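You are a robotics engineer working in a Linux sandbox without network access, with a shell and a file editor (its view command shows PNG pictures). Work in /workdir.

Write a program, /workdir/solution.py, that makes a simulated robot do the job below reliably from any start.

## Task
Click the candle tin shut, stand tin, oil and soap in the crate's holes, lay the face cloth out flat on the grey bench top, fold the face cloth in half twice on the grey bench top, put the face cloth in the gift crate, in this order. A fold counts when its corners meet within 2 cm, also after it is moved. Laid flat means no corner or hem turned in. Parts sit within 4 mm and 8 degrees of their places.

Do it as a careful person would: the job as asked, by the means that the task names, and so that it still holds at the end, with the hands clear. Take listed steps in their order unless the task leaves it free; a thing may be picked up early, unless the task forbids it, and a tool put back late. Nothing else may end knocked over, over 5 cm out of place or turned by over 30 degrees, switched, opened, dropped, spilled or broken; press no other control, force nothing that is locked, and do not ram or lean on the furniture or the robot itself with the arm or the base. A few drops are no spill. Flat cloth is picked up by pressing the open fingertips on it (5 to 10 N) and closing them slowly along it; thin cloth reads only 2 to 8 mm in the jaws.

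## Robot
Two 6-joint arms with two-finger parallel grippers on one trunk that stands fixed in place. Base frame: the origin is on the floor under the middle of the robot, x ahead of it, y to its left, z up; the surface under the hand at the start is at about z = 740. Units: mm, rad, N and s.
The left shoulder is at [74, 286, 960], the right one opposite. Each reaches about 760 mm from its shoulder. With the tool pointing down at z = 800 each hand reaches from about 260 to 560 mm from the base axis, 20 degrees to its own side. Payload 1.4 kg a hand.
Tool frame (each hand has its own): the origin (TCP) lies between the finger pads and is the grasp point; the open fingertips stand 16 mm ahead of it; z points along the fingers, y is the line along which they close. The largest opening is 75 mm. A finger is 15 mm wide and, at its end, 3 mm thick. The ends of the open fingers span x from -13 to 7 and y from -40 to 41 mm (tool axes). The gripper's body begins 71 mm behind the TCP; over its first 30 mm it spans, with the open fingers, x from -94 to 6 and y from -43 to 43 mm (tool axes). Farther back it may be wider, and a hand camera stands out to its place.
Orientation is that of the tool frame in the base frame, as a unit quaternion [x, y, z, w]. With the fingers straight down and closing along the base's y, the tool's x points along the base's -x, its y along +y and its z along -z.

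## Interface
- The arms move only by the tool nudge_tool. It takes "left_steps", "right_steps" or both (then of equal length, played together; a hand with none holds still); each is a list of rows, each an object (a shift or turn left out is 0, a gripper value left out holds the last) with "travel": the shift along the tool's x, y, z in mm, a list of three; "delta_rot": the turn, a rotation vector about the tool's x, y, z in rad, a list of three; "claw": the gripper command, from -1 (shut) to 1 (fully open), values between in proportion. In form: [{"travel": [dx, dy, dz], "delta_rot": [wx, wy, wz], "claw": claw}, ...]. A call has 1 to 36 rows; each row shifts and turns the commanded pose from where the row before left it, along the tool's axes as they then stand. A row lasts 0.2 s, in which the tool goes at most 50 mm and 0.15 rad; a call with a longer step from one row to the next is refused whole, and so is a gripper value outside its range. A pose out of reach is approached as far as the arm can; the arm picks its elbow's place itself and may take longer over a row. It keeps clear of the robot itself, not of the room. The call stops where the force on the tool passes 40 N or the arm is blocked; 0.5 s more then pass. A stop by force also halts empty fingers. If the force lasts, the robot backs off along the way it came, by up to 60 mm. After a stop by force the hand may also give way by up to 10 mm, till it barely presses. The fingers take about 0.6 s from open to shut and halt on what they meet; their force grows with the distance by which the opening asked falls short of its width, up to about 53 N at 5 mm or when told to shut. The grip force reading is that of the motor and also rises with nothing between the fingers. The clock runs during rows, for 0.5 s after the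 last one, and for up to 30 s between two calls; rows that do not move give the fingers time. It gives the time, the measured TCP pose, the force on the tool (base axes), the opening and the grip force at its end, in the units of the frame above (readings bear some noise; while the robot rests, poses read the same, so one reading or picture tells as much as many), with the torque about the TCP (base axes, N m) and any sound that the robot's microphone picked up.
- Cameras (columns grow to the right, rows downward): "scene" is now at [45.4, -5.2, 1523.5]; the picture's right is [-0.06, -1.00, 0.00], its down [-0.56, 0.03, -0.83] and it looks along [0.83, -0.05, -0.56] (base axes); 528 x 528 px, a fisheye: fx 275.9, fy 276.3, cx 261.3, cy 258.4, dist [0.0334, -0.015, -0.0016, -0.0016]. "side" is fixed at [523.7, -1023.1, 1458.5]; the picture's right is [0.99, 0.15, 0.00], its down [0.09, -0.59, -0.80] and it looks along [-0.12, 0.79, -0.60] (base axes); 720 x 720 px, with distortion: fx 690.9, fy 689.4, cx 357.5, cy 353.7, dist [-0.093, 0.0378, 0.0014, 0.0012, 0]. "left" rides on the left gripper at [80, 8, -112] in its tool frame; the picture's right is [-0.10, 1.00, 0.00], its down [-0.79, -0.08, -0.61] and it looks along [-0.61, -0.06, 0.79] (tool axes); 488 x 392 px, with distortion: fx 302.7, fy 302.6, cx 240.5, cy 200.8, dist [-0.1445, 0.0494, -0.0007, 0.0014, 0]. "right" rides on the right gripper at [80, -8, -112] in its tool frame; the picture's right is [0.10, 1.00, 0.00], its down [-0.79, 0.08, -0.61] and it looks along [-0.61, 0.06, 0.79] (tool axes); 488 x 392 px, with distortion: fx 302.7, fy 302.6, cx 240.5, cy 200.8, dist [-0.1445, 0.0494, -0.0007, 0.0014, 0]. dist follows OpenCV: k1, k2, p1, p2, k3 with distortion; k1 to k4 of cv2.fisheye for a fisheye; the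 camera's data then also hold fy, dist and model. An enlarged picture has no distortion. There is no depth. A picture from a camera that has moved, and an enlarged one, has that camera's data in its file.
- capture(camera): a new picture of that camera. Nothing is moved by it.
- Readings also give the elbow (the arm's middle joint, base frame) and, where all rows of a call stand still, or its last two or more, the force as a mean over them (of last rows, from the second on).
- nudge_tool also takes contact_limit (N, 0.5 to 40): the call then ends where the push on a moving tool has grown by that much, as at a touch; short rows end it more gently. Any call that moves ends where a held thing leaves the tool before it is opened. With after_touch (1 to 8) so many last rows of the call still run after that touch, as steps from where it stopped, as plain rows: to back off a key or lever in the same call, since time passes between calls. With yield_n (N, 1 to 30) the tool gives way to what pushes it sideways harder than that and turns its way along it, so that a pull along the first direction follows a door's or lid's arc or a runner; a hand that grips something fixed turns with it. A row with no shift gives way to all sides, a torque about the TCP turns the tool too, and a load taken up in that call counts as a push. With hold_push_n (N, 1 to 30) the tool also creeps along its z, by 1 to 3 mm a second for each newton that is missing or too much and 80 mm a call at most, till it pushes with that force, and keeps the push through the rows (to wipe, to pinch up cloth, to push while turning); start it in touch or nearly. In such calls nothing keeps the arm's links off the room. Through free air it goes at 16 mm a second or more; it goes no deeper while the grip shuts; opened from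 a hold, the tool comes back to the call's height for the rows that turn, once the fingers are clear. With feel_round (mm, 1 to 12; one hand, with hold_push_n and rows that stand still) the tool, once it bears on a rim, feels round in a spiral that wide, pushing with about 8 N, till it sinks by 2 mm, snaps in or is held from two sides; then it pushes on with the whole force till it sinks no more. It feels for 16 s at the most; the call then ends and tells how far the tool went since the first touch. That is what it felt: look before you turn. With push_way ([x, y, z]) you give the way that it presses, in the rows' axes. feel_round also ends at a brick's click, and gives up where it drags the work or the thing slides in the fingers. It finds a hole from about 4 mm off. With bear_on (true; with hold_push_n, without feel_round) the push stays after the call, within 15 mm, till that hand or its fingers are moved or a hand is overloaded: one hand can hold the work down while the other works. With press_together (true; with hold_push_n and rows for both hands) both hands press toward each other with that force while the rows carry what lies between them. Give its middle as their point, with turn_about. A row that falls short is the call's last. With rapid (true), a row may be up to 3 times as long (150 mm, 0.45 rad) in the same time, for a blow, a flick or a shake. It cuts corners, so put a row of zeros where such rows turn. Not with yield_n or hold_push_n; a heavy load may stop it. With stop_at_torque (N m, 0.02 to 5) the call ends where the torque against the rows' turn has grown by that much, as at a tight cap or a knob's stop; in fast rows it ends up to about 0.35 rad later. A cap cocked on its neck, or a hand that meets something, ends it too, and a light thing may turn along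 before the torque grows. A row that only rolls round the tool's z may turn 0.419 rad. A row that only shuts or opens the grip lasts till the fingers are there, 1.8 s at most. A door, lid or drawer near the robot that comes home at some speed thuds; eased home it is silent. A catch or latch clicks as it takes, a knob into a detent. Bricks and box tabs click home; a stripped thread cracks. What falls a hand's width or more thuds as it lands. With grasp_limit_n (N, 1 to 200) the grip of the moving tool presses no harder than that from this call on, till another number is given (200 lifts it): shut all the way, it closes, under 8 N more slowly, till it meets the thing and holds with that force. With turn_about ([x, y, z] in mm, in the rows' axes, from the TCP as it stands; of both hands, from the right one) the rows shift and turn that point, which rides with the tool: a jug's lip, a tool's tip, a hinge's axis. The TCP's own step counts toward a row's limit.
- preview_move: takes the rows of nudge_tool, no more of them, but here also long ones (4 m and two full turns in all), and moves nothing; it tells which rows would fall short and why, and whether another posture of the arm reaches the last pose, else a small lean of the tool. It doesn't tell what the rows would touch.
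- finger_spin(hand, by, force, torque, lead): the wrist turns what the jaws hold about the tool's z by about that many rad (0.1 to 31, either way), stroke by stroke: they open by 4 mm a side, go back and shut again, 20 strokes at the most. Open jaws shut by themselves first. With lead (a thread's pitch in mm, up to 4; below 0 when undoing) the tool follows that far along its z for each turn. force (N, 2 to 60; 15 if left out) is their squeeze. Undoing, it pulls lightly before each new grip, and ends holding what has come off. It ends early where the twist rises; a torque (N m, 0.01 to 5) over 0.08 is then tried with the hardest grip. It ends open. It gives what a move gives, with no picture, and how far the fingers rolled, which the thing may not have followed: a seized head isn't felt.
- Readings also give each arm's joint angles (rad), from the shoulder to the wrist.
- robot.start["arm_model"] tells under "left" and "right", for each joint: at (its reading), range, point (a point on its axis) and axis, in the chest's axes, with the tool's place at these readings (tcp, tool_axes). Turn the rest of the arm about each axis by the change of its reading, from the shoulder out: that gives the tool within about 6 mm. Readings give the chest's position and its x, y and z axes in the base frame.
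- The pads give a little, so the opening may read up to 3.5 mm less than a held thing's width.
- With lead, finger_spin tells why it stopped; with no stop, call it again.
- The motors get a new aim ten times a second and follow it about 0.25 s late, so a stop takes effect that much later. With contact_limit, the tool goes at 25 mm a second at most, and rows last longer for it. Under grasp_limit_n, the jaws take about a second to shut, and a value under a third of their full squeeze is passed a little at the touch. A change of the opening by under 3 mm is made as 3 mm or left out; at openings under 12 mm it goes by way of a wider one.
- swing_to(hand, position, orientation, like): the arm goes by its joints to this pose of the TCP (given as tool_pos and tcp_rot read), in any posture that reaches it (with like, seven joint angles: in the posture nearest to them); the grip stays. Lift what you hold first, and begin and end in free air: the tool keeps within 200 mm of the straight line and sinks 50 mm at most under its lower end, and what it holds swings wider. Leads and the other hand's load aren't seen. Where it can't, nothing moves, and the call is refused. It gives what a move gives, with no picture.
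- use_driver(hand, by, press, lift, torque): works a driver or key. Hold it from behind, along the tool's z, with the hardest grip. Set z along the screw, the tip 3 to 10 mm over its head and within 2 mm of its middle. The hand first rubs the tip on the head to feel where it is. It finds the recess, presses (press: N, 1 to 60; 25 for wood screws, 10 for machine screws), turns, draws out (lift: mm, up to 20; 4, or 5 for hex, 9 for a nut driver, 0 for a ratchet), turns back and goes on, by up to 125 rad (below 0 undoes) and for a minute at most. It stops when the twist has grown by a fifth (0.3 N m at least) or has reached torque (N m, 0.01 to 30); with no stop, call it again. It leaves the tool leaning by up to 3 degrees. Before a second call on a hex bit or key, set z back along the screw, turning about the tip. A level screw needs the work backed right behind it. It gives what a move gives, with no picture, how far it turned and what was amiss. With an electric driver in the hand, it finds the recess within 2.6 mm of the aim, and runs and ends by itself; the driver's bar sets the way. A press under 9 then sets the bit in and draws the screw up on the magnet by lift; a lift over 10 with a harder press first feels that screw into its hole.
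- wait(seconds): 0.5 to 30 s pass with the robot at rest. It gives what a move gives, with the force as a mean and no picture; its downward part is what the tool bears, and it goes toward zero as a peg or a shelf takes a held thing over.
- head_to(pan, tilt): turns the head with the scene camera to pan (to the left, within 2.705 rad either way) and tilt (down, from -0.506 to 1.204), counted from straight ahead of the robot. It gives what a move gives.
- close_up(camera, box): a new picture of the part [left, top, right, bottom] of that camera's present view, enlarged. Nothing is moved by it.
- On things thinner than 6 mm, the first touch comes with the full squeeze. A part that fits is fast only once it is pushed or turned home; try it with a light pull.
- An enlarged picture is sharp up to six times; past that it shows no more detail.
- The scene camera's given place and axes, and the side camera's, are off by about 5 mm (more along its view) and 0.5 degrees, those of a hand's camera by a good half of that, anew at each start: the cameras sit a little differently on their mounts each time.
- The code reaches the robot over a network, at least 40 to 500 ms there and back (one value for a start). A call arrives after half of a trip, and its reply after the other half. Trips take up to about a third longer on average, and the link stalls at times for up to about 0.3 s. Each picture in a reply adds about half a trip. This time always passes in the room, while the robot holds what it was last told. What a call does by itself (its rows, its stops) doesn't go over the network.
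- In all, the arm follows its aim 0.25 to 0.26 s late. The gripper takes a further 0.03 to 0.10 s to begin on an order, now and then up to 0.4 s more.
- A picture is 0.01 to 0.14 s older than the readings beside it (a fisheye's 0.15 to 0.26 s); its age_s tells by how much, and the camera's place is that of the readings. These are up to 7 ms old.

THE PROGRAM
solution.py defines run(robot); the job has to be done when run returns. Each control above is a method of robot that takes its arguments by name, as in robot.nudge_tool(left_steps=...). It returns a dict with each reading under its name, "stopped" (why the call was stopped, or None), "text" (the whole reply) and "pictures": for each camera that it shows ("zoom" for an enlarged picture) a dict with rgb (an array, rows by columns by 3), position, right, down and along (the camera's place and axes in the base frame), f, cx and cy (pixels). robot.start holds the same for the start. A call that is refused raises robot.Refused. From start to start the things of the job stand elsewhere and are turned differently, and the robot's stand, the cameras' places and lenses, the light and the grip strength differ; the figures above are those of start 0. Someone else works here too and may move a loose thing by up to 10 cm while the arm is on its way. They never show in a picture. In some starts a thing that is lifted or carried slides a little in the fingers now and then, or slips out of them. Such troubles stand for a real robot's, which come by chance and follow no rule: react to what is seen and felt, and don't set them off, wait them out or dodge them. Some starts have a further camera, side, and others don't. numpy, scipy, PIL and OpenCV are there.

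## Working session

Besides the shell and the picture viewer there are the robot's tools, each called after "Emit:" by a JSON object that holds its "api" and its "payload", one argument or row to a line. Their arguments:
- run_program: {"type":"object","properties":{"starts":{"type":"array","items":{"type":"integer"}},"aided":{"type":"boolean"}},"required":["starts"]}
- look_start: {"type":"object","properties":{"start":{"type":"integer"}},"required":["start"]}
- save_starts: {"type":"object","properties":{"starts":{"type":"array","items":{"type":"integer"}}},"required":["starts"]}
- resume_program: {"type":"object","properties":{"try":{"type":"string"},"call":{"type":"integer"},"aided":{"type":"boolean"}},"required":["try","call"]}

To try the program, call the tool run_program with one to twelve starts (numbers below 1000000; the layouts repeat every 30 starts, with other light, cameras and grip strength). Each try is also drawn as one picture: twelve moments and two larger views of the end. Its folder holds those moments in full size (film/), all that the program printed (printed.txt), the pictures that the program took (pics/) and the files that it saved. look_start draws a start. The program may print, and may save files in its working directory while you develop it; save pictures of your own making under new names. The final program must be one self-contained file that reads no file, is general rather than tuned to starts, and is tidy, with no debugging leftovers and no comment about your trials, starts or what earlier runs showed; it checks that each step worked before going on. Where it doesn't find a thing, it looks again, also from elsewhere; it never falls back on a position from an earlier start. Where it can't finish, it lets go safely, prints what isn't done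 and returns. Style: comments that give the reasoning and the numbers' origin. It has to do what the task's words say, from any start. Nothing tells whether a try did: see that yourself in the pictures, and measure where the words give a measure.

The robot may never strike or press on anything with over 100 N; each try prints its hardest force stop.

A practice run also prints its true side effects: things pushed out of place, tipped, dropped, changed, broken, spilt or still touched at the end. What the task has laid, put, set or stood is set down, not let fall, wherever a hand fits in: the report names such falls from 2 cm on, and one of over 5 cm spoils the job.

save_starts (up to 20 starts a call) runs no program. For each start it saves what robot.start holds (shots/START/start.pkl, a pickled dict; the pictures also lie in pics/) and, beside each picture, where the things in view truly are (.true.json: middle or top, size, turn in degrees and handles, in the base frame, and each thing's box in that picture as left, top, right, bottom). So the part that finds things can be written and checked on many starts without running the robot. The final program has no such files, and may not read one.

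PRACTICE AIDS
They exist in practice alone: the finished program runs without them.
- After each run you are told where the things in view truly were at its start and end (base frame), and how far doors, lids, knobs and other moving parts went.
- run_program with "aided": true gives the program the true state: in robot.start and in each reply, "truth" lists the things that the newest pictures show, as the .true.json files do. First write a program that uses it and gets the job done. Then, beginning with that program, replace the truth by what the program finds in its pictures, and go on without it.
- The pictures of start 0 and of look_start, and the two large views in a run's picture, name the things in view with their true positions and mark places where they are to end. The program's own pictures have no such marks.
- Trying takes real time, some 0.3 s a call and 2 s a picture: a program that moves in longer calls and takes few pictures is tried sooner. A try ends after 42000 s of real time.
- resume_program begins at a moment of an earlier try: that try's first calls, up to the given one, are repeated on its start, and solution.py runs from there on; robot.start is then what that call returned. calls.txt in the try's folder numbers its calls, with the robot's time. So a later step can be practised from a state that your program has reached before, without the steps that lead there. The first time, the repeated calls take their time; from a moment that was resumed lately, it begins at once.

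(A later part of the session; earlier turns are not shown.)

```bash
cd /workdir; cat src/00*.py src/10_geometry.py src/15_things.py 2>/dev/null
```

```text
from collections import namedtuple
from functools import cached_property, lru_cache
from itertools import permutations, product

import cv2
import numpy as np
from numpy.linalg import inv
from scipy.ndimage import gaussian_filter1d
from scipy.optimize import least_squares
from scipy.spatial.transform import Rotation

# Units are mm, rad and N. Poses are 4 x 4 matrices in the base frame.
TABLE = 740.0                       # the bench top's height, from the task
UP = np.array([0.0, 0.0, 1.0])


class Trouble(Exception):
    """A step that did not work; the caller may look again and retry."""


# ---------------------------------------------------------------- geometry

def turn(axis, angle):
    """Rotation matrices about x (0), y (1) or z (2), for any array of angles."""
    angle = np.asarray(angle, float)
    i, j = (axis + 1) % 3, (axis + 2) % 3
    R = np.zeros(angle.shape + (3, 3))
    R[..., axis, axis] = 1
    R[..., i, i] = R[..., j, j] = np.cos(angle)
    R[..., j, i] = np.sin(angle)
    R[..., i, j] = -np.sin(angle)
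    return R


def pose(p, R=np.eye(3)):
    p = np.asarray(p, float)
    T = np.zeros(np.broadcast_shapes(p.shape[:-1], R.shape[:-2]) + (4, 4))
    T[..., :3, :3], T[..., :3, 3], T[..., 3, 3] = R, p, 1
    return T


def standing(xy, yaw=0.0, z=TABLE):
    """The pose of an upright thing whose foot is at xy."""
    return pose(at_height(xy, z), turn(2, yaw))


def shifted(T, by):
    return pose(T[..., :3, 3] + by, T[..., :3, :3])


def apply(T, points):
    return np.asarray(points, float) @ np.swapaxes(T[..., :3, :3], -1, -2) + (
        T[..., None, :3, 3] if T.ndim > 2 else T[:3, 3])


def rotvec(R):
    return Rotation.from_matrix(R).as_rotvec()


def rotmat(v):
    angle = norm(v)[..., None, None]
    K = np.cross(np.eye(3), unit(v)[..., None, :])
    return np.eye(3) + np.sin(angle) * K + (1 - np.cos(angle)) * K @ K


def wrap(angle, period=2 * np.pi):
    return (angle + period / 2) % period - period / 2


def unit(v):
    return v / (np.linalg.norm(v, axis=-1, keepdims=True) + 1e-12)


def norm(v):
    return np.linalg.norm(v, axis=-1)


def bearing(v):
    return np.arctan2(v[..., 1], v[..., 0])


def heading(angle):
    return np.stack([np.cos(angle), np.sin(angle)], -1)


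def cross2(a, b):
    return a[..., 0] * b[..., 1] - a[..., 1] * b[..., 0]


def at_height(xy, z):
    xy = np.asarray(xy, float)[..., :2]
    return np.concatenate([xy, np.broadcast_to(z, xy.shape[:-1])[..., None]], -1)


def yaw_of(T):
    return bearing(T[..., :2, 0])


def lean_of(T):
    """The angle between a thing's own z and the vertical."""
    return np.arccos(np.clip(T[2, 2], -1, 1))


FINGERS_DOWN = np.diag([-1.0, 1.0, -1.0])


def tool(azimuth, tilt=0.0, lean=0.0):
    """A hand's orientation: fingers down, camera behind and looking towards `azimuth`; then the
    fingertips swung forward by `tilt` (the jaws stay level) and to the left by `lean`."""
    return turn(2, azimuth) @ turn(1, -np.asarray(tilt)) @ turn(0, lean) @ FINGERS_DOWN


def tool_angles(R):
    M = R @ FINGERS_DOWN
    return np.array([np.arctan2(M[1, 0], M[0, 0]), np.arcsin(M[2, 0]), np.arctan2(M[2, 1], M[2, 2])])


# -------------------------------------------------------------- kinematics
# Link sizes and joint ranges are those of robot.start["arm_model"], taken at the posture with the
# upper arm upright and the fingers down. `side` is +1 for the left arm and -1 for the right.
UPPER_ARM = 264.0
FOREARM = np.array([245.0, 0.0, 60.0])
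WRIST_DROP = 74.0                           # from the wrist's pitch axis to its centre
WRIST_TO_TCP = np.array([-44.0, 0.0, -166.3])
# The elbow is straight at 0.24 rad; stopping at 0.42 keeps away from that singularity.
JOINT_RANGE = np.array([[-2.583, 3.019], [-1.536, 2.059], [0.42, 3.054],
                        [-1.536, 1.536], [0.035, 3.107], [-2.059, 2.059]])


def arm_base(side):
    return np.array([60.0, 300.0 * side, 960.0])


def forward(side, q):
    """The poses of shoulder, elbow, forearm's end and TCP at the joint angles q."""
    q = np.moveaxis(np.asarray(q, float), -1, 0)
    base = pose(arm_base(side), turn(2, -side * q[0]))
    shoulder = base @ pose([20, 0, 0], turn(1, q[1]))
    elbow = shoulder @ pose([0, 0, UPPER_ARM], turn(1, q[2] - np.pi / 2))
    wrist = elbow @ pose(FOREARM, turn(1, q[3] - np.pi / 2))
    flange = wrist @ pose([0, 0, -WRIST_DROP], turn(0, side * (q[4] - np.pi / 2)) @ turn(2, side * q[5]))
    return shoulder, elbow, wrist, flange @ pose(WRIST_TO_TCP, FINGERS_DOWN)


def inverse(side, T):
    """Joint angles for TCP poses, elbow up. Out of reach, the elbow's angle leaves its range."""
    R = T[..., :3, :3] @ FINGERS_DOWN
    centre = T[..., :3, 3] - R @ WRIST_TO_TCP - arm_base(side)
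    swing = bearing(centre)
    M = turn(2, -swing) @ R
    pitch = np.arctan2(M[..., 0, 2], M[..., 2, 2])
    out = norm(centre[..., :2]) - 20 + WRIST_DROP * np.sin(pitch)
    up = centre[..., 2] + WRIST_DROP * np.cos(pitch)
    a, b, wanted = UPPER_ARM, norm(FOREARM), np.hypot(out, up)
    d = np.clip(wanted, 20, a + b - 1e-6)
    q1 = np.pi / 2 - np.arctan2(up, out) - np.arccos((a * a + d * d - b * b) / (2 * a * d))
    q2 = np.pi + np.arctan2(FOREARM[2], FOREARM[0]) - np.arccos((a * a + b * b - d * d) / (2 * a * b))
    q2 = q2 - np.maximum(wanted - d, 0) / 1000
    return np.stack([-side * swing, q1, q2, pitch - q1 - q2 + np.pi,
                     np.pi / 2 + side * np.arcsin(np.clip(-M[..., 1, 2], -1, 1)),
                     side * np.arctan2(M[..., 1, 0], M[..., 1, 1])], -1)


# ------------------------------------------------------------------ shapes
# The gripper in its tool frame: the task's figures, with the finger's taper read off a side view.
# A finger's front edge is at x = 6; by height z, where its back edge lies and how thick it is.
FINGER_Z = np.array([-66.0, -56.0, -44.0, -32.0, -10.0, 16.0])
FINGER_BACK = np.array([-94.0, -94.0, -62.0, -48.0, -28.0, -6.0])
FINGER_THICK = np.array([25.0, 25.0, 21.0, 16.0, 7.0, 3.0])
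FINGERTIP = 16.0
WIDE_OPEN = 75.0


@lru_cache
def hand_spheres(side, opening):
    """Spheres (x, y, z, radius) that cover the hand, in the tool frame."""
    rows = []
    for z in (14.5, 7, -2, -12, -22, -33, -45, -56):
        back, thick = np.interp(z, FINGER_Z, FINGER_BACK), np.interp(z, FINGER_Z, FINGER_THICK)
        r = thick / 2
        for x in np.linspace(6 - r, back + r, max(2, int((6 - back) / max(thick, 7)) + 1)):
            rows += [(x, s * (opening / 2 + r), z, r) for s in (-1, 1)]
    rows += [(x, y, -77, 14) for x in (-6, -31, -56, -82) for y in (-31, -10, 10, 31)]
    rows += [(-44, 0, z, 31) for z in (-105, -135, -165)] + [(-80, 0, -98, 18)]
    rows += [(x, 6 * side, -119, 8) for x in (0, 20, 40, 60)] + [(84, 8 * side, -118, 19)]
    return np.array(rows)


def hand_hulls(opening):
    """The corners of convex pieces that cover the hand, in the tool frame."""
    hulls = [[(x, y, z) for x in (6, -94) for y in (-45, 45) for z in (-68, -101)]]
    for side in (-1, 1):
        slices = [[(x, side * (opening / 2 + y), z) for x in (6, back) for y in (0, thick)]
                  for z, back, thick in zip(FINGER_Z, FINGER_BACK, FINGER_THICK)]
        hulls += [a + b for a, b in zip(slices, slices[1:])]
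    return np.array(hulls, float)


def moved_spheres(T, spheres):
    centres = apply(T, spheres[:, :3])
    return np.concatenate([centres, np.broadcast_to(spheres[:, 3:], centres.shape[:-1] + (1,))], -1)


def link_spheres(side, T):
    """Spheres that cover the upper arm (the first four), the forearm and the wrist's motors."""
    shoulder, elbow, wrist, _ = forward(side, inverse(side, T))
    upper = np.array([(0, 0, z, 40) for z in (60, 130, 200, 264)], float)
    fore = np.array([(x, 0, 55, 42) for x in (30, 85, 140, 195, 245)], float)
    motors = np.array([(20, 0, -30, 42), (60, 0, -74, 38), (80, 0, -74, 36)], float)
    return np.concatenate([moved_spheres(shoulder, upper), moved_spheres(elbow, fore),
                           moved_spheres(wrist, motors)], -2)


def solid(T, x=(0, 0), y=(0, 0), z=(0, 0), radius=0.0):
    """An upright box with rounded sides, given by its extents in the frame T; with extents of
    zero in x and y it is a cylinder."""
    centre = apply(T, [np.mean(x), np.mean(y), 0])
    return np.array([centre[0], centre[1], yaw_of(T), (x[1] - x[0]) / 2, (y[1] - y[0]) / 2, radius,
                     centre[2] + z[0], centre[2] + z[1]])


def distance(points, solids):
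    """From each point to the nearest of the solids; below zero inside one."""
    nearest = np.full(points.shape[:-1], 1e4)
    for x, y, yaw, half_x, half_y, radius, low, high in solids:
        dx, dy, c, s = points[..., 0] - x, points[..., 1] - y, np.cos(yaw), np.sin(yaw)
        a, b = abs(c * dx + s * dy) - half_x, abs(c * dy - s * dx) - half_y
        a = np.hypot(np.maximum(a, 0), np.maximum(b, 0)) + np.minimum(np.maximum(a, b), 0) - radius
        b = np.maximum(low - points[..., 2], points[..., 2] - high)
        nearest = np.minimum(nearest, np.hypot(np.maximum(a, 0), np.maximum(b, 0))
                             + np.minimum(np.maximum(a, b), 0))
    return nearest


def gap(spheres, solids):
    return (distance(spheres[..., :3], solids) - spheres[..., 3]).min(-1)


def gap_between(a, b):
    """The least gap between two sets of spheres."""
    p, q = a[..., :3], b[..., :3]
    d2 = (p ** 2).sum(-1)[..., :, None] + (q ** 2).sum(-1)[..., None, :] - 2 * p @ np.swapaxes(q, -1, -2)
    return (np.sqrt(abs(d2)) - a[..., :, None, 3] - b[..., None, :, 3]).min((-1, -2))


# The robot's own shoulder plate and mast, measured in its head camera's picture.
OWN_BODY = [solid(np.eye(4), (-65, 162), (-402, 402), (850, 895)),
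            solid(pose([-30, 0, 0]), z=(895, 1500), radius=30)]


# ------------------------------------------------------------------ things

def ring(radius, z, at=(0, 0), n=48):
    return at_height(at + radius * heading(np.arange(n) * 2 * np.pi / n), z)


def rectangle(half_x, half_y, z, at=(0, 0)):
    return at_height(at + np.array([(-1, -1), (1, -1), (1, 1), (-1, 1)]) * (half_x, half_y), z)


def rounded_cube(size, r):
    grid = np.stack(np.meshgrid(*[(0, 0.4, 1)] * 3), -1).reshape(-1, 3)[1:]
    corner = size / 2 - r + r * unit(grid)
    return np.vstack([corner * (a, b, c) for a in (-1, 1) for b in (-1, 1) for c in (-1, 1)]) + UP * size / 2


def along_loop(corners, spacing):
    """Evenly spaced points on a closed polygon, and its direction at each."""
    sides = np.roll(corners, -1, 0) - corners
    ends = np.cumsum(norm(sides))
    n = max(int(ends[-1] / spacing), 8)
    at = (np.arange(n) + 0.5) * ends[-1] / n
    i = np.searchsorted(ends, at)
    return corners[i] + sides[i] - unit(sides[i]) * (ends[i] - at)[:, None], unit(sides[i])


class Thing:
    """A rigid thing; its frame is at the middle of its foot. `hulls` are its convex pieces, which
    make its outline in a picture, and `lines` the closed edges that may show within that outline."""

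    def __init__(self, name, colour, hulls, lines=(), square=False):
        self.name, self.colour, self.hulls, self.lines, self.square = name, colour, hulls, lines, square
        corners = np.vstack(hulls)
        self.radius, self.height = corners[:, 0].max(), corners[:, 2].max()
        self.middle = UP * self.height / 2

    def bodies(self, T):
        return [apply(T, hull) for hull in self.hulls]

    def solids(self, T):
        r = self.radius
        if self.square:
            return [solid(T, (-r, r), (-r, r), (0, self.height))]
        if lean_of(T) > 0.6:
            return [solid(standing(T[:2, 3], bearing(T[:2, 2]), T[2, 3]), (0, self.height), (-r, r), (-r, r))]
        return [solid(T, z=(0, self.height), radius=r)]

    def spheres(self):
        reach = self.radius * (1.3 if self.square else 1.0) - 3
        centres = np.vstack([ring(reach, z, n=12) for z in (3, self.height / 2, self.height - 3)])
        return np.c_[centres, np.full(len(centres), 3.0)]


class Crate(Thing):
    """The crate's x points from the cloth's bay to the block with the holes."""
    X, Y, RIM, WALL, FLOOR = 142.0, 102.0, 40.0, 6.0, 5.0
    BLOCK_X, BLOCK_TOP = 60.0, 22.0

    def __init__(self):
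        x, y, w, top = self.X, self.Y, self.WALL, self.BLOCK_TOP
        block = rectangle((x - w - self.BLOCK_X) / 2, y - w, top, ((x - w + self.BLOCK_X) / 2, 0))
        lines = [rectangle(x, y, self.RIM), rectangle(x - w, y - w, self.RIM), block,
                 ring(27.75, top, HOLES["tin"]), ring(14.75, top, HOLES["oil"]),
                 rectangle(17.8, 17.8, top, HOLES["soap"])]
        super().__init__("crate", "wood", [np.vstack([rectangle(x, y, 0), lines[0]])], lines)

    def solids(self, T):
        x, y, w, high = self.X, self.Y, self.WALL, (0, self.RIM)
        return [solid(T, (-x, x), (-y, y), (0, self.FLOOR)),
                solid(T, (self.BLOCK_X, x), (-y, y), (0, self.BLOCK_TOP)),
                solid(T, (-x, w - x), (-y, y), high), solid(T, (x - w, x), (-y, y), high),
                solid(T, (-x, x), (-y, w - y), high), solid(T, (-x, x), (y - w, y), high)]


# All sizes, and the holes' places in the crate's frame, were measured in enlarged pictures.
# The holes leave 0.75 mm all round each thing.
HOLES = {"tin": np.array([98.0, 60.0]), "oil": np.array([98.0, -7.0]), "soap": np.array([98.0, -66.0])}
CRATE = Crate()
BAY = np.array([(CRATE.BLOCK_X - CRATE.X + CRATE.WALL) / 2, 0.0, CRATE.FLOOR])
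LID_SEAT = 40.0                     # the height of the lid's rim on the shut tin
TIN_BODY = np.vstack([ring(26.1, 0), ring(26.85, 0.8), ring(26.85, 40.3)])
LID_SKIN = np.vstack([ring(27.7, 0), ring(27.7, 12.1), ring(26.8, 13.0)])
LID = Thing("lid", "copper", [LID_SKIN])
OPEN_TIN = Thing("open tin", "copper", [TIN_BODY, np.vstack([ring(25, 40), ring(25, 50)])], [ring(25, 50)])
TIN = Thing("tin", "copper", [TIN_BODY, LID_SKIN + UP * LID_SEAT])
OIL = Thing("oil", "blue", [np.vstack([ring(12.9, 0), ring(13.9, 1), ring(13.9, 51.5), ring(11.4, 56.5)]),
                            np.vstack([ring(9.8, 62), ring(9.8, 75.2), ring(9, 76)])])
SOAP = Thing("soap", "green", [rounded_cube(34, 2.1)], square=True)
BENCH = np.array([265.0, 540.0])    # half its depth and length; its frame's x points to the wall
BENCH_TOP = Thing("bench", "grey", [rectangle(*BENCH, 0)])
```

```bash
cd /workdir; cat src/20_camera.py
```

```text
# ----------------------------------------------------------------- cameras
# Hue range (degrees) and least strength of each colour, in log-chroma about the bench's grey:
# that takes out the cameras' casts and the shading.
COLOURS = {"pink": (-25, 12, 0.2), "copper": (14, 44, 0.3), "wood": (30, 56, 0.25),
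           "dark copper": (14, 31, 0.4), "green": (58, 125, 0.16), "blue": (-165, -110, 0.3)}


def camera_pose(picture):
    return pose(picture["position"], np.array([picture["right"], picture["down"], picture["along"]], float).T)


def depth_in(mask):
    """Each pixel's distance from the outside of a mask."""
    return cv2.distanceTransform(mask.astype(np.uint8), cv2.DIST_L2, 5)


def grown(mask, pixels):
    return depth_in(~mask) <= pixels


def blobs(mask):
    """The connected parts of a mask as (area, centre, label), largest first, and the labels' image."""
    n, labels, stats, centres = cv2.connectedComponentsWithStats(mask.astype(np.uint8))
    return sorted([(stats[i, 4], centres[i], i) for i in range(1, n)], key=lambda b: -b[0]), labels


def painted(outlines, shape):
    mask = np.zeros(shape, np.uint8)
    for corners in outlines:
        hull = cv2.convexHull(np.clip(corners, -2e4, 2e4).astype(np.float32))
        cv2.fillConvexPoly(mask, np.round(hull * 8).astype(np.int32), 1, shift=3)
    return mask > 0


class View:
    """A picture with the true pose T of its camera, whose axes are right, down and along.
    `screens` are convex bodies, each given by its corners, that hide what lies behind them."""

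    def __init__(self, picture, T, bench=None, screens=()):
        self.rgb = np.asarray(picture["rgb"], np.float32)
        self.shape, self.size = self.rgb.shape[:2], np.array(self.rgb.shape[1::-1])
        self.focal = np.array([picture["f"], picture.get("fy", picture["f"])], float)
        self.centre = np.array([picture["cx"], picture["cy"]]) - 0.5       # from a pixel's corner to its middle
        self.fisheye = picture.get("model") == "fisheye"
        k = np.asarray(picture.get("dist", np.zeros(5)), float)
        self.radial = np.r_[k[[3, 2, 1, 0]] if self.fisheye else k[[4, 1, 0]], 1]
        self.tangential = np.zeros(2) if self.fisheye else k[[3, 2]]
        self.T, self.bench, self.screens = T, bench, list(screens)

    @property
    def eye(self):
        return self.T[:3, 3]

    def distort(self, xy):
        r2 = np.minimum((xy ** 2).sum(-1, keepdims=True), 2.5)      # the polynomial holds only so far out
        return xy * (np.polyval(self.radial, r2) + 2 * (xy @ self.tangential)[..., None]) + self.tangential * r2

    def pixels(self, points):
        local = (np.asarray(points, float) - self.eye) @ self.T[:3, :3]
        if self.fisheye:
            xy = unit(local[..., :2]) * np.arctan2(norm(local[..., :2]), local[..., 2])[..., None]
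        else:
            xy = local[..., :2] / np.maximum(local[..., 2:], 1.0)
        return self.distort(xy) * self.focal + self.centre

    def rays(self, pixels):
        seen = (np.asarray(pixels, float) - self.centre) / self.focal
        xy = seen.copy()
        for _ in range(8):
            xy += seen - self.distort(xy)
        local = at_height(unit(xy) * np.sin(norm(xy))[..., None], np.cos(norm(xy))) if self.fisheye \
            else unit(at_height(xy, 1.0))
        return local @ self.T[:3, :3].T

    def on_level(self, pixels, z):
        rays = self.rays(pixels)
        return self.eye + rays * (z - self.eye[2]) / np.minimum(rays[..., 2:], -1e-2)

    def scale(self, point):
        """Pixels per mm at a point."""
        return min(norm(self.pixels(point + self.T[:3, 0]) - self.pixels(point)), self.focal[0] / 50)

    def box(self, point, half):
        """The part of the picture, of the picture's own shape, with `half` mm to both sides of a point."""
        reach = min(half * self.scale(point) / self.size[0], 0.49) * self.size
        centre = np.clip(self.pixels(point), reach + 1, self.size - reach - 1)
        return np.r_[centre - reach, centre + reach]

    def within(self, pixels, margin=3):
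        return ((pixels >= margin) & (pixels <= self.size - 1 - margin)).all(-1)

    def sample(self, image, pixels):
        grid = pixels.reshape(-1, pixels.shape[-2], 2).astype(np.float32)
        values = cv2.remap(np.asarray(image, np.float32), grid[..., 0], grid[..., 1], cv2.INTER_LINEAR,
                           borderMode=cv2.BORDER_REPLICATE)
        return values.reshape(pixels.shape[:-1] + image.shape[2:])

    def silhouette(self, bodies):
        return painted([self.pixels(corners) for corners in bodies], self.shape)

    def over_bench(self, margin):
        """The mask of the pixels that look at the bench top, widened by `margin` mm."""
        if self.bench is None:
            return np.ones(self.shape, bool)
        n = self.size // 4
        grid = np.stack(np.meshgrid(np.arange(n[0]), np.arange(n[1])), -1) * 4 + 1.5
        beyond = (abs(apply(inv(self.bench), self.on_level(grid, TABLE))[..., :2]) - BENCH).max(-1)
        return cv2.resize(beyond.astype(np.float32), tuple(self.size)) < margin

    @cached_property
    def screened(self):
        return grown(self.silhouette(self.screens), 4)

    @cached_property
    def tones(self):
        """Hue, strength of colour and lightness, each against the bench's grey."""
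        smooth = cv2.GaussianBlur(self.rgb, (0, 0), 0.8)
        r, g, b = np.moveaxis(np.log(smooth + 8), -1, 0)
        chroma, light = np.dstack([r - (g + b) / 2, 0.866 * (g - b)]), smooth.mean(2)
        dull = (norm(chroma) < 0.25) & (light > 50) & (light < 175)
        top = dull & self.over_bench(-10) & ~self.screened
        dull = top if top.sum() > 1500 else dull
        if dull.any():
            chroma, light = chroma - np.median(chroma[dull], 0), light / np.median(light[dull])
        return np.degrees(bearing(chroma)), norm(chroma), light

    def mask(self, colour):
        hue, strength, light = self.tones
        if colour == "grey":
            found = (strength < 0.15) & (light > 0.6) & (light < 1.4)
        elif colour == "cream":
            found = (strength < 0.45) & (light > 1.5) & (hue > 20) & (hue < 130)
        else:
            low, high, least = COLOURS[colour]
            found = (hue > low) & (hue < high) & (strength > least)
        return found & ~self.screened

    def hidden(self, points, solids):
        """Which points lie outside the picture, behind a screen or behind one of the solids."""
        pixels = self.pixels(points)
        steps = np.r_[2:100:3, 100:260:10][:, None, None]       # a crate's wall is 6 mm thick
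        sight = points + np.minimum(steps, norm(self.eye - points)[:, None]) * unit(self.eye - points)
        return (~self.within(pixels) | (self.sample(self.screened, pixels) > 0)
                | (distance(sight, solids).min(0) < -0.3))


# ------------------------------------------------- finding things in a view

def slide(view, evidence, bodies, reach):
    """Slides the silhouette of `bodies` by up to `reach` pixels to where the evidence (+1 for the
    thing's colour, -1 for bare bench) fills it and ends round it. Gives the shift and the score."""
    outlines = [np.clip(view.pixels(corners), -400, 900) for corners in bodies]
    low, high = np.vstack(outlines).min(0), np.vstack(outlines).max(0)
    rim, reach = max(2, int(0.1 * (high - low).min())), int(reach) + 1
    low, high = low.astype(int) - rim - 1, high.astype(int) + rim + 2
    inside = painted([o - low for o in outlines], tuple((high - low)[::-1]))
    template = np.float32((1.5 * inside - 0.5 * grown(inside, rim)) / max(inside.sum(), 1))
    window = cv2.warpAffine(evidence.astype(np.float32), np.c_[np.eye(2), reach - low],
                            tuple(high - low + 2 * reach))
    _, score, _, at = cv2.minMaxLoc(cv2.matchTemplate(window, template, cv2.TM_CCORR))
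    return np.array(at, float) - reach, score


def slide_onto(view, evidence, thing, T, reach):
    """The pose, level with T and within about `reach` mm of it, that suits the evidence best."""
    score = 0.0
    for share in (1.0, 0.25):       # twice, since the silhouette changes with the place
        middle = apply(T, thing.middle)
        shift, score = slide(view, evidence, thing.bodies(T), min(share * reach * view.scale(middle), 150))
        T = shifted(T, view.on_level(view.pixels(middle) + shift, middle[2]) - middle)
    return T, score


def edges_of(view, thing, T):
    """Points on a thing's edges in its own frame, their directions, and which are on its outline.
    The outline runs so that the thing lies to its right in the picture."""
    spacing = max(1.2, 5 / view.scale(T[:3, 3]), thing.radius / 25)
    hulls = []
    for hull in thing.hulls:
        pixels = view.pixels(apply(T, hull)) if not view.fisheye else apply(inv(view.T) @ T, hull)
        if view.fisheye:
            pixels = 300 * pixels[:, :2] / pixels[:, 2:]
        hulls.append(hull[cv2.convexHull(pixels.astype(np.float32), returnPoints=False)[:, 0]])
    outlines = [cv2.convexHull(view.pixels(apply(T, hull)).astype(np.float32)) for hull in hulls]
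    pieces = []
    for k, corners in enumerate(hulls + list(thing.lines)):
        points, ways = along_loop(corners, spacing)
        keep = np.ones(len(points), bool)
        if k < len(hulls):
            for other in outlines[:k] + outlines[k + 1:]:
                keep &= [cv2.pointPolygonTest(other, tuple(map(float, p)), False) < 0
                         for p in view.pixels(apply(T, points))]
        pieces.append((points[keep], ways[keep], np.full(keep.sum(), k < len(hulls))))
    return [np.concatenate(column) for column in zip(*pieces)]


def edge_offsets(view, evidence, pixels, normals, outer, window):
    """How far along each normal the nearest strong edge lies, and how clear it is: where the
    evidence drops, or, without it, where the picture changes. On an outline the change of colour
    counts for more than that of lightness, which shadows and the bench's edge have too."""
    image = view.rgb if evidence is None else 60 * evidence
    steps = np.arange(-3 * window - 2, 3 * window + 2.1, 0.5)
    sideways = normals[:, ::-1] * (1, -1)
    profiles = np.mean([view.sample(image, (pixels + s * sideways)[:, None] + steps[:, None] * normals[:, None])
                        for s in (-1.5, -0.5, 0.5, 1.5)], 0)
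    slope = gaussian_filter1d(profiles, 1.5, axis=1, order=1)
    if evidence is None:
        strength = norm(slope - 0.75 * outer[:, None, None] * slope.mean(-1, keepdims=True)) / np.sqrt(3)
    else:
        strength = np.maximum(-slope, 0)
    weights = strength ** 3 * np.exp(-0.5 * (steps / window) ** 2) + 1e-9
    total = weights.sum(1)
    return weights @ steps / total, total / (total + 30)        # half weight at about 2 levels a step


# A pose, the share of the visible edge points that agree with it, and its covariance.
Fit = namedtuple("Fit", "T share covariance")


def fit_edges(view, thing, T, spread, solids=(), evidence=None, window=4.0):
    """Refines a pose until the thing's edges lie on those of the picture. `spread` tells how far
    it may shift along (mm) and turn about (rad) its own axes. The wide first rounds follow the
    outline in `evidence`."""
    spread = np.maximum(np.asarray(spread, float), 1e-5)
    centre = pose(thing.middle)

    def moved(x):
        return T @ centre @ pose(x[..., :3], rotmat(x[..., 3:])) @ inv(centre)

    x = np.zeros(6)
    windows = [w for w in (20, 13, 8, 5, 4, 3, 2.5, 2, 1.5, 1.5, 1.2, 1, 1, 1) if w <= window]
    for w in windows:
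        now, rough = moved(x), evidence is not None and w > 2.5
        points, ways, outer = edges_of(view, thing, now)
        own = thing.solids(now) if thing is CRATE else []
        keep = ~view.hidden(apply(now, points), list(solids) + own) & (outer | (not rough))
        if keep.sum() < 10:
            return Fit(now, 0.0, np.diag(spread ** 2))
        points, ways, outer = points[keep], ways[keep], outer[keep]
        pixels = view.pixels(apply(now, points))
        normals = unit(view.pixels(apply(now, points + 0.1 * ways)) - pixels)[:, ::-1] * (1, -1)
        offsets, clear = edge_offsets(view, evidence if rough else None, pixels, normals, outer, w)
        nudged = view.pixels(apply(moved(x + np.diag(spread) * 1e-3), points))
        J = ((nudged - pixels) * normals).sum(-1).T * 1e3
        step = np.zeros(6)
        for _ in range(5):
            # Neighbouring points err alike, so each counts as if it were off by the window's width.
            weights = clear / (1 + ((offsets - J @ step) / (0.5 * w)) ** 2) / w ** 2
            doubt = inv((J.T * weights) @ J + np.eye(6))
            step = doubt @ ((J.T * weights) @ offsets - x / spread)
        x += step * spread
        share = np.mean(clear * (abs(offsets - J @ step) < 0.7))
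    show(view, apply(moved(x), points), thing.name, share)  #D
    return Fit(moved(x), share, doubt * spread * spread[:, None])


def plan_view(view, image, centre, half, cell, z=TABLE):
    """An image as seen from straight above: rows run along x, columns along y."""
    steps = np.arange(-half, half + cell / 2, cell)
    grid = at_height(np.stack(np.meshgrid(steps, steps, indexing="ij"), -1) + centre[:2], z)
    pixels = view.pixels(grid)
    values = view.sample(image, pixels)
    return (values.T * view.within(pixels, 0).T).T, grid


def best_rectangle(scores, grid, half):
    """The pose of the rectangle with these half sizes that holds the most of a plan view's scores."""
    cell, middle = norm(grid[0, 1] - grid[0, 0]), (len(grid) - 1) / 2
    size = tuple(int(2 * h / cell) // 2 * 2 + 1 for h in half[::-1])
    tries = []
    for yaw in np.radians(np.arange(-90, 90, 2.0)):
        R = turn(2, yaw)[:2, :2]
        back = np.c_[R.T, middle - R.T @ (middle, middle)]
        turned = cv2.warpAffine(scores.astype(np.float32), back, scores.shape,
                                flags=cv2.WARP_INVERSE_MAP | cv2.INTER_LINEAR)
        _, score, _, at = cv2.minMaxLoc(cv2.blur(turned, size, borderType=cv2.BORDER_CONSTANT))
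        tries.append((score, yaw, grid.mean((0, 1))[:2] + R @ (np.array(at[::-1]) - middle) * cell))
    score, yaw, xy = max(tries, key=lambda t: t[0])
    return standing(xy, yaw), score
```

```bash
cd /workdir; cat src/30_robot.py src/40_survey.py
```

```text
# --------------------------------------------------------------- the robot
ROW_TRAVEL, ROW_TURN, CALL_ROWS = 44.0, 0.135, 36       # a little under a row's limits
CLEARANCE = 22.0                                        # kept from everything on the way


def slight(x):
    """The pose made of a small shift x[:3] and turn x[3:]."""
    return pose(x[..., :3], rotmat(x[..., 3:]))


def slightness(T):
    return np.concatenate([T[..., :3, 3], rotvec(T[..., :3, :3])], -1)


def between(A, B, n):
    """n poses in a straight line from A (left out) to B."""
    s = np.arange(1, n + 1)[:, None] / n
    return pose(A[:3, 3] + s * (B - A)[:3, 3], A[:3, :3] @ rotmat(s * rotvec(A[:3, :3].T @ B[:3, :3])))


def rows_needed(A, B, step):
    return np.maximum(norm((B - A)[..., :3, 3]) / step,
                      norm(rotvec(np.swapaxes(A[..., :3, :3], -1, -2) @ B[..., :3, :3])) / ROW_TURN)


def claw_for(opening):
    return float(np.clip(2 * opening / WIDE_OPEN - 1, -1, 1))


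class Arm:
    """What an arm's motors read and where it truly is. The two differ by `errors`: an offset of
    each joint (6), a shift of the arm's foot (3) and a shift and turn of its camera (6)."""

    def __init__(self, name, side, start):
        self.name, self.side, self.errors = name, side, np.zeros(15)
        self.note(start)
        self.given_mount = inv(self.read) @ camera_pose(start["pictures"][name])
        self.held, self.grip = None, None       # a thing in the fingers, and its pose in the tool frame

    def note(self, reply):
        self.read = pose(reply[self.name + "_tool_pos"], Rotation.from_quat(reply[self.name + "_tcp_rot"]).as_matrix())
        self.opening, self.force = reply[self.name + "_grip_width"], np.array(reply[self.name + "_force"])

    def true(self, read, errors):
        return shifted(forward(self.side, inverse(self.side, read) + errors[:6])[-1], errors[6:9])

    def joints(self, T):
        """The readings at which the TCP is truly at T."""
        return inverse(self.side, shifted(T, -self.errors[6:9])) - self.errors[:6]

    def at_joints(self, q):
        return shifted(forward(self.side, q + self.errors[:6])[-1], self.errors[6:9])

    @property
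    def T(self):
        return self.true(self.read, self.errors)

    @property
    def mount(self):
        return self.given_mount @ slight(self.errors[9:])

    @property
    def rest(self):
        """Beside the robot, where the arm hides nothing from the head camera."""
        way = 1.4 * self.side
        return pose(arm_base(self.side) + at_height(200 * heading(way), 40), tool(way, 0.1))

    def slack(self, T):
        """How far (rad) the joints stay from their stops at T; below zero it is out of reach."""
        q = self.joints(T)
        return np.minimum(q - JOINT_RANGE[:, 0], JOINT_RANGE[:, 1] - q).min(-1)

    def hand(self, opening=None):
        """Spheres that cover the hand and what it holds, in the tool frame."""
        spheres = hand_spheres(self.side, self.opening if opening is None else opening)
        return np.vstack([spheres, moved_spheres(self.grip, self.held.spheres())]) if self.held else spheres

    def links(self, T):
        return link_spheres(self.side, shifted(T, -self.errors[6:9])) + np.r_[self.errors[6:9], 0]

    def body(self, T, opening=None):
        return np.concatenate([self.links(T), moved_spheres(T, self.hand(opening))], -2)


class Rig:
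    """The robot, and what it knows of the room: the bench, and the places of the things on it."""

    def __init__(self, robot):
        self.robot = robot
        self.arms = [Arm("left", 1, robot.start), Arm("right", -1, robot.start)]
        self.head_error, self.head_picture = np.zeros(6), None
        self.bench, self.places, self.cloth = None, {}, []
        self.time, self.truth, self.start = 0.0, robot.start.get("truth"), robot.start  #D
        DEBUG["rig"] = self  #D

    def other(self, arm):
        return self.arms[arm is self.arms[0]]

    def note(self, reply):
        for arm in self.arms:
            arm.note(reply)
        self.time, self.reply, self.truth = reply["time_s"], reply, reply.get("truth")  #D
        return reply

    # Pictures

    def picture(self, camera, box=None):
        if box is None:
            reply = self.robot.capture(camera=camera)
        else:
            reply = self.robot.close_up(camera=camera, box=[float(b) for b in box])
        self.truth = reply.get("truth")  #D
        return reply["pictures"][camera if box is None else "zoom"]

    def head_view(self, picture):
        return View(picture, camera_pose(picture) @ slight(self.head_error), self.bench)

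    def overview(self):
        self.head_picture = self.picture("scene")
        return self.head_view(self.head_picture)

    def close_view(self, point, half):
        """The head camera's enlarged picture of `half` mm all round a point."""
        return self.head_view(self.picture("scene", self.head_view(self.head_picture).box(point, half)))

    def hand_view(self, arm, box=None):
        picture = self.picture(arm.name, box)
        arm.read = camera_pose(picture) @ inv(arm.given_mount)
        return View(picture, arm.T @ arm.mount, self.bench, [apply(arm.T, h) for h in hand_hulls(arm.opening)])

    # Room

    def furniture(self):
        x, y = BENCH
        return [solid(self.bench, (-x, x), (-y, y), (-60, 0)), self.wall()]

    def wall(self):
        """It stands right behind the bench."""
        return solid(self.bench, (BENCH[0], 900), (-2000, 2000), (-700, 900))

    def things(self, but=()):
        return [s for thing, T in self.places.items() if thing not in but for s in thing.solids(T)]

    def room(self, arm, T, opening=None, beside=None, solids=None):
        """The least gap that an arm, with its TCP at T, keeps from the room (or the given solids),
        the robot's body and the other arm (whose TCP is at `beside`)."""
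        body, other = arm.body(T, opening), self.other(arm)
        solids = self.furniture() + self.things() + self.cloth if solids is None else solids
        gaps = [gap(body, solids), gap(body[..., 4:, :], OWN_BODY), gap_between(body[..., :3, :], body[..., 12:, :]),
                apart(arm, T, other, other.T if beside is None else beside, opening)]
        return np.min(gaps, 0)

    # Motion

    def play(self, tracks, claws=None, **options):
        """Takes each hand through its true poses, one a row. Tells whether the robot stopped early."""
        steps = {}
        for arm, track in tracks.items():
            aims = np.concatenate([arm.read[None], forward(arm.side, arm.joints(np.asarray(track)))[-1]])
            moves = inv(aims[:-1]) @ aims[1:]
            steps[arm.name + "_steps"] = rows = [
                {"travel": m[:3, 3].tolist(), "delta_rot": rotvec(m[:3, :3]).tolist()} for m in moves]
            for row, claw in zip(rows, [] if claws is None else claws):
                if claw is not None:
                    row["claw"] = float(claw)
        for first in range(0, len(rows), CALL_ROWS):
            reply = self.note(self.robot.nudge_tool(
                **{key: value[first:first + CALL_ROWS] for key, value in steps.items()}, **options))
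            short = [key for key in reply if "out of reach" in key]
            if reply["stopped"] or short:
                log("   stop:", (reply["stopped"] or "")[:90], short, apart(self.arms[0], self.arms[0].T, self.arms[1], self.arms[1].T))  #D
                return True
        return False

    def move(self, goals, step=ROW_TRAVEL, opening=None, rest=0, **options):
        """Takes each hand in straight lines through its goal or list of goals, `step` mm a row,
        and lets it rest for so many rows. Tells whether the robot stopped early."""
        ways = {arm: np.concatenate([arm.T[None], np.reshape(goal, (-1, 4, 4))]) for arm, goal in goals.items()}
        counts = np.ceil(np.max([rows_needed(w[:-1], w[1:], step) for w in ways.values()], 0) + 1e-6).astype(int)
        tracks = {arm: np.concatenate([between(A, B, n) for A, B, n in zip(w, w[1:], counts)] + [w[-1:]] * rest)
                  for arm, w in ways.items()}
        return self.play(tracks, [None if opening is None else claw_for(opening)], **options)

    def still(self, arms, claws, **options):
        """Rows that only work the fingers, or push."""
        rows = [{} if claw is None else {"claw": float(claw)} for claw in claws]
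        return self.note(self.robot.nudge_tool(**{arm.name + "_steps": rows for arm in arms}, **options))

    def route(self, arm, start, goal, opening, beside):
        """Joint angles that lead to a goal, clear of everything; the shortest of straight, raised
        and random ways, or None. Near its ends a way may be as tight as they are."""
        ends = np.array([start, goal])
        low, high = JOINT_RANGE.T
        q0, q1 = arm.joints(ends)
        rng = np.random.default_rng(0)

        def raised(T, up):
            return np.clip(arm.joints(shifted(T, UP * up)), low + 0.05, high - 0.05)

        ways = [[q0, raised(start, a), raised(goal, b), q1] for a in (0, 40, 90, 150) for b in (0, 40, 90, 150)]
        for _ in range(80):
            a, b = raised(start, rng.uniform(0, 90)), raised(goal, rng.uniform(0, 90))
            via = a + (b - a) * rng.uniform(0.2, 0.8) + rng.normal(0, 0.3, 6) - (0, 0.3, 0, 0, 0, 0)
            ways.append([q0, a, np.clip(via, low + 0.05, high - 0.05), b, q1])
        tight = np.minimum(self.room(arm, ends, opening, beside), CLEARANCE) - 2
        fallback, shortfall = None, CLEARANCE / 2
        for way in sorted(ways, key=lambda w: norm(np.diff(w, axis=0) * (3, 3, 2, 1, 1, 1)).sum()):
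            fine = np.vstack([np.linspace(a, b, int(abs(b - a).max() / 0.02) + 2) for a, b in zip(way, way[1:])])
            T = arm.at_joints(fine[::2])
            wanted = (tight[:, None] + 0.3 * norm(T[:, :3, 3] - ends[:, None, :3, 3])).min(0)
            room = self.room(arm, T, opening, beside)
            short = (np.minimum(wanted, CLEARANCE) - room).max()
            if short <= 0:
                return fine
            if short < shortfall and room.min() >= min(tight.min(), CLEARANCE / 2):
                fallback, shortfall = fine, short
        return fallback

    def timed(self, arm, q, rows=0, step=ROW_TRAVEL):
        """One pose a row along joint angles, over at least so many rows."""
        T = arm.at_joints(q)
        gone = np.r_[0, np.cumsum(rows_needed(T[:-1], T[1:], step) + 1e-9)]
        at = np.linspace(0, gone[-1], max(rows, int(gone[-1]) + 1) + 1)[1:]
        return arm.at_joints(np.stack([np.interp(at, gone, column) for column in q.T], -1))

    def together(self, goals, opening, step):
        """Tracks on which both hands go to their goals at once, or None."""
        ways = {arm: self.route(arm, arm.T, T, opening, self.other(arm).rest) for arm, T in goals.items()}
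        if any(q is None for q in ways.values()):
            return None
        rows = max(len(self.timed(arm, q, 0, step)) for arm, q in ways.items())
        (a, A), (b, B) = tracks = [(arm, self.timed(arm, q, rows, step)) for arm, q in ways.items()]
        gaps = apart(a, np.r_[a.T[None], A], b, np.r_[b.T[None], B], opening)
        return [dict(tracks)] if gaps.min() > min(CLEARANCE, gaps[0] - 3, gaps[-1] - 3) else None

    def in_turn(self, legs, opening, step):
        """Tracks for a list of (arm, goal), one after the other, or None."""
        at, batches = {arm: arm.T for arm in self.arms}, []
        for arm, goal in legs:
            other = self.other(arm)
            if apart(arm, goal, other, at[other], opening) < 3:
                return None
            q = self.route(arm, at[arm], goal, opening, at[other])
            if q is None:
                return None
            at[arm] = goal
            batches.append({arm: self.timed(arm, q, 0, step)})
        return batches

    def travel(self, goals, opening=None, step=ROW_TRAVEL):
        """Takes hands to their goals through free air: together where they keep apart, else in
        turn, and with a hand that is in the way sent to its rest first."""
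        goals = {arm: T for arm, T in goals.items() if rows_needed(arm.T, T, step) > 0.3 or opening is not None}
        if not goals:
            return
        width = max([arm.opening for arm in goals] + [opening or 0])
        orders = [list(legs) for legs in permutations(goals.items())]
        orders += [[(self.other(legs[0][0]), self.other(legs[0][0]).rest)] + legs for legs in orders]
        batches = self.together(goals, width, step) if len(goals) == 2 else None
        for legs in orders:
            batches = batches or self.in_turn(legs, width, step)
        if not batches:
            raise Trouble("no clear way for the arms")
        for tracks in batches:
            if self.play(tracks, [claw_for(opening)] if opening is not None and set(tracks) <= set(goals) else None):
                raise Trouble("an arm was stopped on its way")

    def park(self, *arms):
        self.travel({arm: arm.rest for arm in arms or self.arms})


def apart(a, A, b, B, opening=None):
    """The gap between two arms with their TCPs at A and B. Their links count as 25 mm thicker,
    since the robot itself halts arms that come near each other."""
    def body(arm, T, hand):
        return np.concatenate([arm.links(T) + (0, 0, 0, 12.5), moved_spheres(T, hand)], -2)

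    shape = np.broadcast_shapes(A.shape, B.shape)
    A, B = (np.broadcast_to(T, shape).reshape(-1, 4, 4) for T in (A, B))
    rough = np.array([(-15, 0, -35, 95), (-50, 0, -100, 75), (65, 0, -118, 48)])
    gaps = gap_between(body(a, A, rough), body(b, B, rough))
    for i in np.nonzero(gaps < CLEARANCE)[0]:
        gaps[i] = gap_between(body(a, A[i], a.hand(opening)), body(b, B[i], b.hand(opening)))
    return gaps.reshape(shape[:-2])


# ------------------------------------------------- the room and calibration
HEAD_PAN, HEAD_TILT = -0.15, 1.0    # the fisheye then takes in all that the arms can reach
FINGER_APEX = np.array([[5.0, -39.0, 15.5], [5.0, 39.0, 15.5]])     # of the open hand, as its camera sees it
# How far off things may be, from the task's figures: joints (the wrist's most), an arm's foot,
# a hand camera's mount, the head camera's mount.
ARM_SPREAD = np.r_[np.radians([1, 1, 1, 3, 3, 3]), 7, 7, 7, 3, 3, 3, np.radians([0.3, 0.3, 0.3])]
HEAD_SPREAD = np.r_[7, 7, 10, np.radians([0.6, 0.6, 0.6])]
ARM_PLAY = np.r_[0.7, 0.7, 0.7, np.radians([0.12, 0.12, 0.12])]     # what no constant error explains
LEVEL = np.array([15, 15, 0, 0, 0, 0.1])        # how a thing that stands on the bench may be off
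ANYHOW = np.array([25, 25, 25, 0.08, 0.08, 0.1])


def find_bench(view):
    """The rectangle of the bench's size that holds the most of the grey found ahead of the robot."""
    ahead = np.array([450.0, 0.0])
    strength, grid = plan_view(view, view.tones[1], ahead, 900, 8.0)
    light = plan_view(view, view.tones[2], ahead, 900, 8.0)[0] + 1e-3
    light /= np.median(light[(norm(grid[..., :2] - ahead) < 220) & (strength < 0.15)])
    grey = np.exp(-0.5 * (np.log(light) / 0.25) ** 2 - 0.5 * (strength / 0.12) ** 2)
    T, _ = best_rectangle(grey - 0.3 * (light > 1.5), grid, BENCH)
    return fit_edges(view, BENCH_TOP, T, LEVEL, OWN_BODY, window=3).T


def wood_evidence(view, margin):
    return 1.0 * (view.mask("wood") & view.over_bench(margin)) - view.mask("grey")


def find_crate(rig, spread=LEVEL):
    """The crate's pose by the head camera. Of its two ways round, the holes fit only one."""
    view = rig.overview()
    scores, grid = plan_view(view, wood_evidence(view, 25), rig.bench[:3, 3], 600, 6.0, TABLE + 25)
    T, score = best_rectangle(scores, grid, (CRATE.X, CRATE.Y))
    view = rig.close_view(T[:3, 3], 210)
    fits = [fit_edges(view, CRATE, T @ pose(0 * UP, turn(2, way)), spread, rig.things(but=[CRATE]),
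                      wood_evidence(view, 40), 8) for way in (0, np.pi)]
    fit = max(fits, key=lambda fit: fit.share)
    if score < 0.3 or fit.share < 0.5:
        raise Trouble("the crate is not to be seen")
    return fit, view


def fingertip_rays(view, arm):
    """The directions, in the camera's frame, of the dark fingers' ends; zero where one isn't clear."""
    light = cv2.GaussianBlur(view.rgb.mean(2), (0, 0), 0.6)
    rays = np.zeros((2, 3))
    for k, guess in enumerate(view.pixels(apply(arm.T, FINGER_APEX))):
        grid = guess + np.stack(np.meshgrid(np.arange(-20, 20, 0.25), np.arange(-18, 34, 0.25)), -1)
        patch = view.sample(light, grid)
        dark, behind = np.percentile(patch[-40:], 8), np.percentile(patch[:24], 10)
        found, labels = blobs(patch < dark + 0.5 * (min(behind, 3 * dark) - dark))
        rows, columns = np.nonzero(labels == found[0][2]) if found else (np.zeros(1), None)
        if behind > dark + 25 and rows.min() > 8 and rows.max() == len(patch) - 1:
            top = rows <= rows.min() + 4
            if np.ptp(columns[top]) < 32:
                rays[k] = view.rays(grid[rows.min(), int(columns[top].mean())]) @ view.T[:3, :3]
    return rays


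def viewpoints(rig, arm, count):
    """Hand poses, as unlike each other as may be, from which the crate shows above the fingers."""
    rng, crate, n = np.random.default_rng(1), rig.places[CRATE], 6000
    base = arm_base(arm.side)
    way = np.clip(bearing(crate[:3, 3] - base), -0.9, 0.9) + rng.uniform(-0.9, 0.9, n)
    tcp = at_height(base[:2] + rng.uniform(220, 600, (n, 1)) * heading(way), TABLE + rng.uniform(135, 380, n))
    T = pose(tcp, tool(bearing(crate[:3, 3] - tcp) + rng.uniform(-0.6, 0.6, n),
                       rng.uniform(-0.2, 0.8, n), rng.uniform(-0.4, 0.4, n)))
    corners = apply(inv(T @ arm.mount) @ crate, CRATE.hulls[0])
    across, down = corners[..., 0] / corners[..., 2], corners[..., 1] / corners[..., 2]
    shown = ((abs(across) < 0.75) & (down > -0.62) & (down < -0.12)).mean(1)
    T = T[(arm.slack(T) > 0.15) & (shown >= 0.75)]
    T = T[rig.room(arm, T) > 45]
    # Seen from low down, the crate's edges run together: keep the steeper half of the views.
    steep = unit((T @ arm.mount)[:, :3, 3] - crate[:3, 3])[:, 2]
    T = T[np.argsort(-steep)[:len(T) // 2]]
    if len(T) < count:
        return []
    q, chosen = arm.joints(T) * (1.5, 1, 1, 1, 1, 1), [0]
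    while len(chosen) < count:
        chosen.append(np.argmax(norm(q[:, None] - q[chosen]).min(1)))
    return sorted(T[chosen], key=lambda A: -arm.side * bearing(A[:3, 3] - base))


def sight_of(view, fit, play):
    """The crate's middle in the camera's frame, and the matrix that weighs a miss of it. To the
    fit's doubt (widened, as its points err alike) comes the play of the camera's own pose."""
    seen = inv(view.T) @ fit.T @ pose(CRATE.middle)
    shakes = slightness(inv(seen) @ slight(np.diag(play)) @ seen)
    return seen, np.linalg.cholesky(inv(20 * fit.covariance + shakes.T @ shakes)).T


def adjust(rig, head_sight, sights):
    """Finds the errors of both arms and of the head camera with which all sights of the crate
    agree. A hand's sight also holds the TCP as read and the fingertips' rays."""
    def misses(camera, seen, weight, crate):
        return (weight @ slightness(inv(camera @ seen) @ crate @ pose(CRATE.middle))[..., None]).ravel()

    def residuals(x):
        crate = rig.places[CRATE] @ slight(np.r_[x[:2], 0, 0, 0, x[2] / 100])
        out = [misses(camera_pose(rig.head_picture) @ slight(x[3:9] * HEAD_SPREAD), *head_sight, crate)]
        for arm, errors in zip(rig.arms, x[9:].reshape(2, -1) * ARM_SPREAD):
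            if sights[arm]:
                reads, rays, seen, weights = map(np.array, zip(*sights[arm]))
                mount = arm.given_mount @ slight(errors[9:])
                out.append(misses(arm.true(reads, errors) @ mount, seen, weights, crate))
                out.append(((unit(apply(inv(mount), FINGER_APEX)) - rays) / 0.004)[norm(rays) > 0].ravel())
        out = np.concatenate(out)
        return np.r_[out / (1 + (out / 4) ** 2) ** 0.25, x[3:]]       # a false sight counts for less

    x = np.r_[0, 0, 0, rig.head_error / HEAD_SPREAD, np.ravel([arm.errors / ARM_SPREAD for arm in rig.arms])]
    result = least_squares(residuals, x, method="lm", ftol=1e-5)
    x = result.x
    log("adjust: cost", result.cost, "of", len(result.fun))  #D
    DEBUG["fun"] = result.fun  #D
    rig.places[CRATE] = rig.places[CRATE] @ slight(np.r_[x[:2], 0, 0, 0, x[2] / 100])
    rig.head_error = x[3:9] * HEAD_SPREAD
    for arm, errors in zip(rig.arms, x[9:].reshape(2, -1) * ARM_SPREAD):
        arm.errors = errors
    return 2 * result.cost / len(result.fun)


def turned_onto_crate(view, T, reach):
    """The crate's pose as an uncalibrated camera sees it. Most of what is off is the wrist's
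    angle, so the shift in the picture is put down to a turn about the camera."""
    middle = apply(T, CRATE.middle)
    shift, _ = slide(view, wood_evidence(view, 80), CRATE.bodies(T), reach)
    swing = rotmat(np.cross(unit(middle - view.eye), view.rays(view.pixels(middle) + shift)))
    return pose(view.eye + swing @ (T[:3, 3] - view.eye), swing @ T[:3, :3])


def calibrate(rig):
    """The hands are truly some mm and degrees from where they read, so each looks at the crate
    from several poses, as the head camera does, and the errors are worked out from that."""
    fit, view = find_crate(rig, ANYHOW)
    head_sight, sights = sight_of(view, fit, ARM_PLAY / 5), {arm: [] for arm in rig.arms}
    rig.places[CRATE] = standing(fit.T[:2, 3], yaw_of(fit.T))
    misfit = adjust(rig, head_sight, sights)
    for arm in rig.arms:
        for goal in viewpoints(rig, arm, 5):
            rig.travel({arm: goal}, WIDE_OPEN)
            view = rig.hand_view(arm)
            rays = fingertip_rays(view, arm)
            T = turned_onto_crate(view, rig.places[CRATE], 25 if sights[arm] else 70)
            view = rig.hand_view(arm, view.box(apply(T, CRATE.middle), 210))
            fit = fit_edges(view, CRATE, T, ANYHOW, rig.things(but=[CRATE]), wood_evidence(view, 80), 13)
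            log("sight", arm.name, fmt(arm.T), "crate", fmt(fit.T), fit.share, norm(rays))  #D
            if fit.share > 0.55:
                sights[arm].append((arm.read, rays) + sight_of(view, fit, ARM_PLAY))
                misfit = adjust(rig, head_sight, sights)
        rig.park(arm)
    DEBUG["sights"] = (head_sight, [sights[a] for a in rig.arms], rig.head_picture, [a.given_mount for a in rig.arms])  #D
    if misfit > 3 or min(map(len, sights.values())) < 3:
        raise Trouble("the hands' sights of the crate do not agree")


def survey(rig):
    for arm in rig.arms:
        T = arm.rest
        rig.note(rig.robot.swing_to(hand=arm.name, position=T[:3, 3].tolist(),
                                    orientation=Rotation.from_matrix(T[:3, :3]).as_quat().tolist(),
                                    like=np.insert(arm.joints(T), 2, 0.0).tolist()))
    rig.note(rig.robot.head_to(pan=HEAD_PAN, tilt=HEAD_TILT))
    rig.note(rig.robot.wait(seconds=0.5))       # the fisheye's picture is up to 0.26 s old
    rig.bench = find_bench(rig.overview())
    calibrate(rig)
    rig.bench = find_bench(rig.overview())


# ------------------------------------------------- finding the small things

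def evidence_for(rig, view, thing):
    """+1 where a pixel has the thing's colour, -1 on the bare bench, 0 where it tells nothing."""
    found = view.mask(thing.colour)
    if thing.colour == "copper":        # the crate's wood and the floor are of much the same colour
        crate = grown(view.silhouette(CRATE.bodies(rig.places[CRATE])), 2)
        found = np.where(crate, view.mask("dark copper"), found & view.over_bench(0))
    if thing in (OPEN_TIN, TIN, OIL):   # wax and labels
        found = found | (view.mask("cream") & grown(found, 25 * view.focal[0] / (view.eye[2] - TABLE))
                         & view.over_bench(0))
    return 1.0 * (found & view.over_bench(60)) - view.mask("grey")
```

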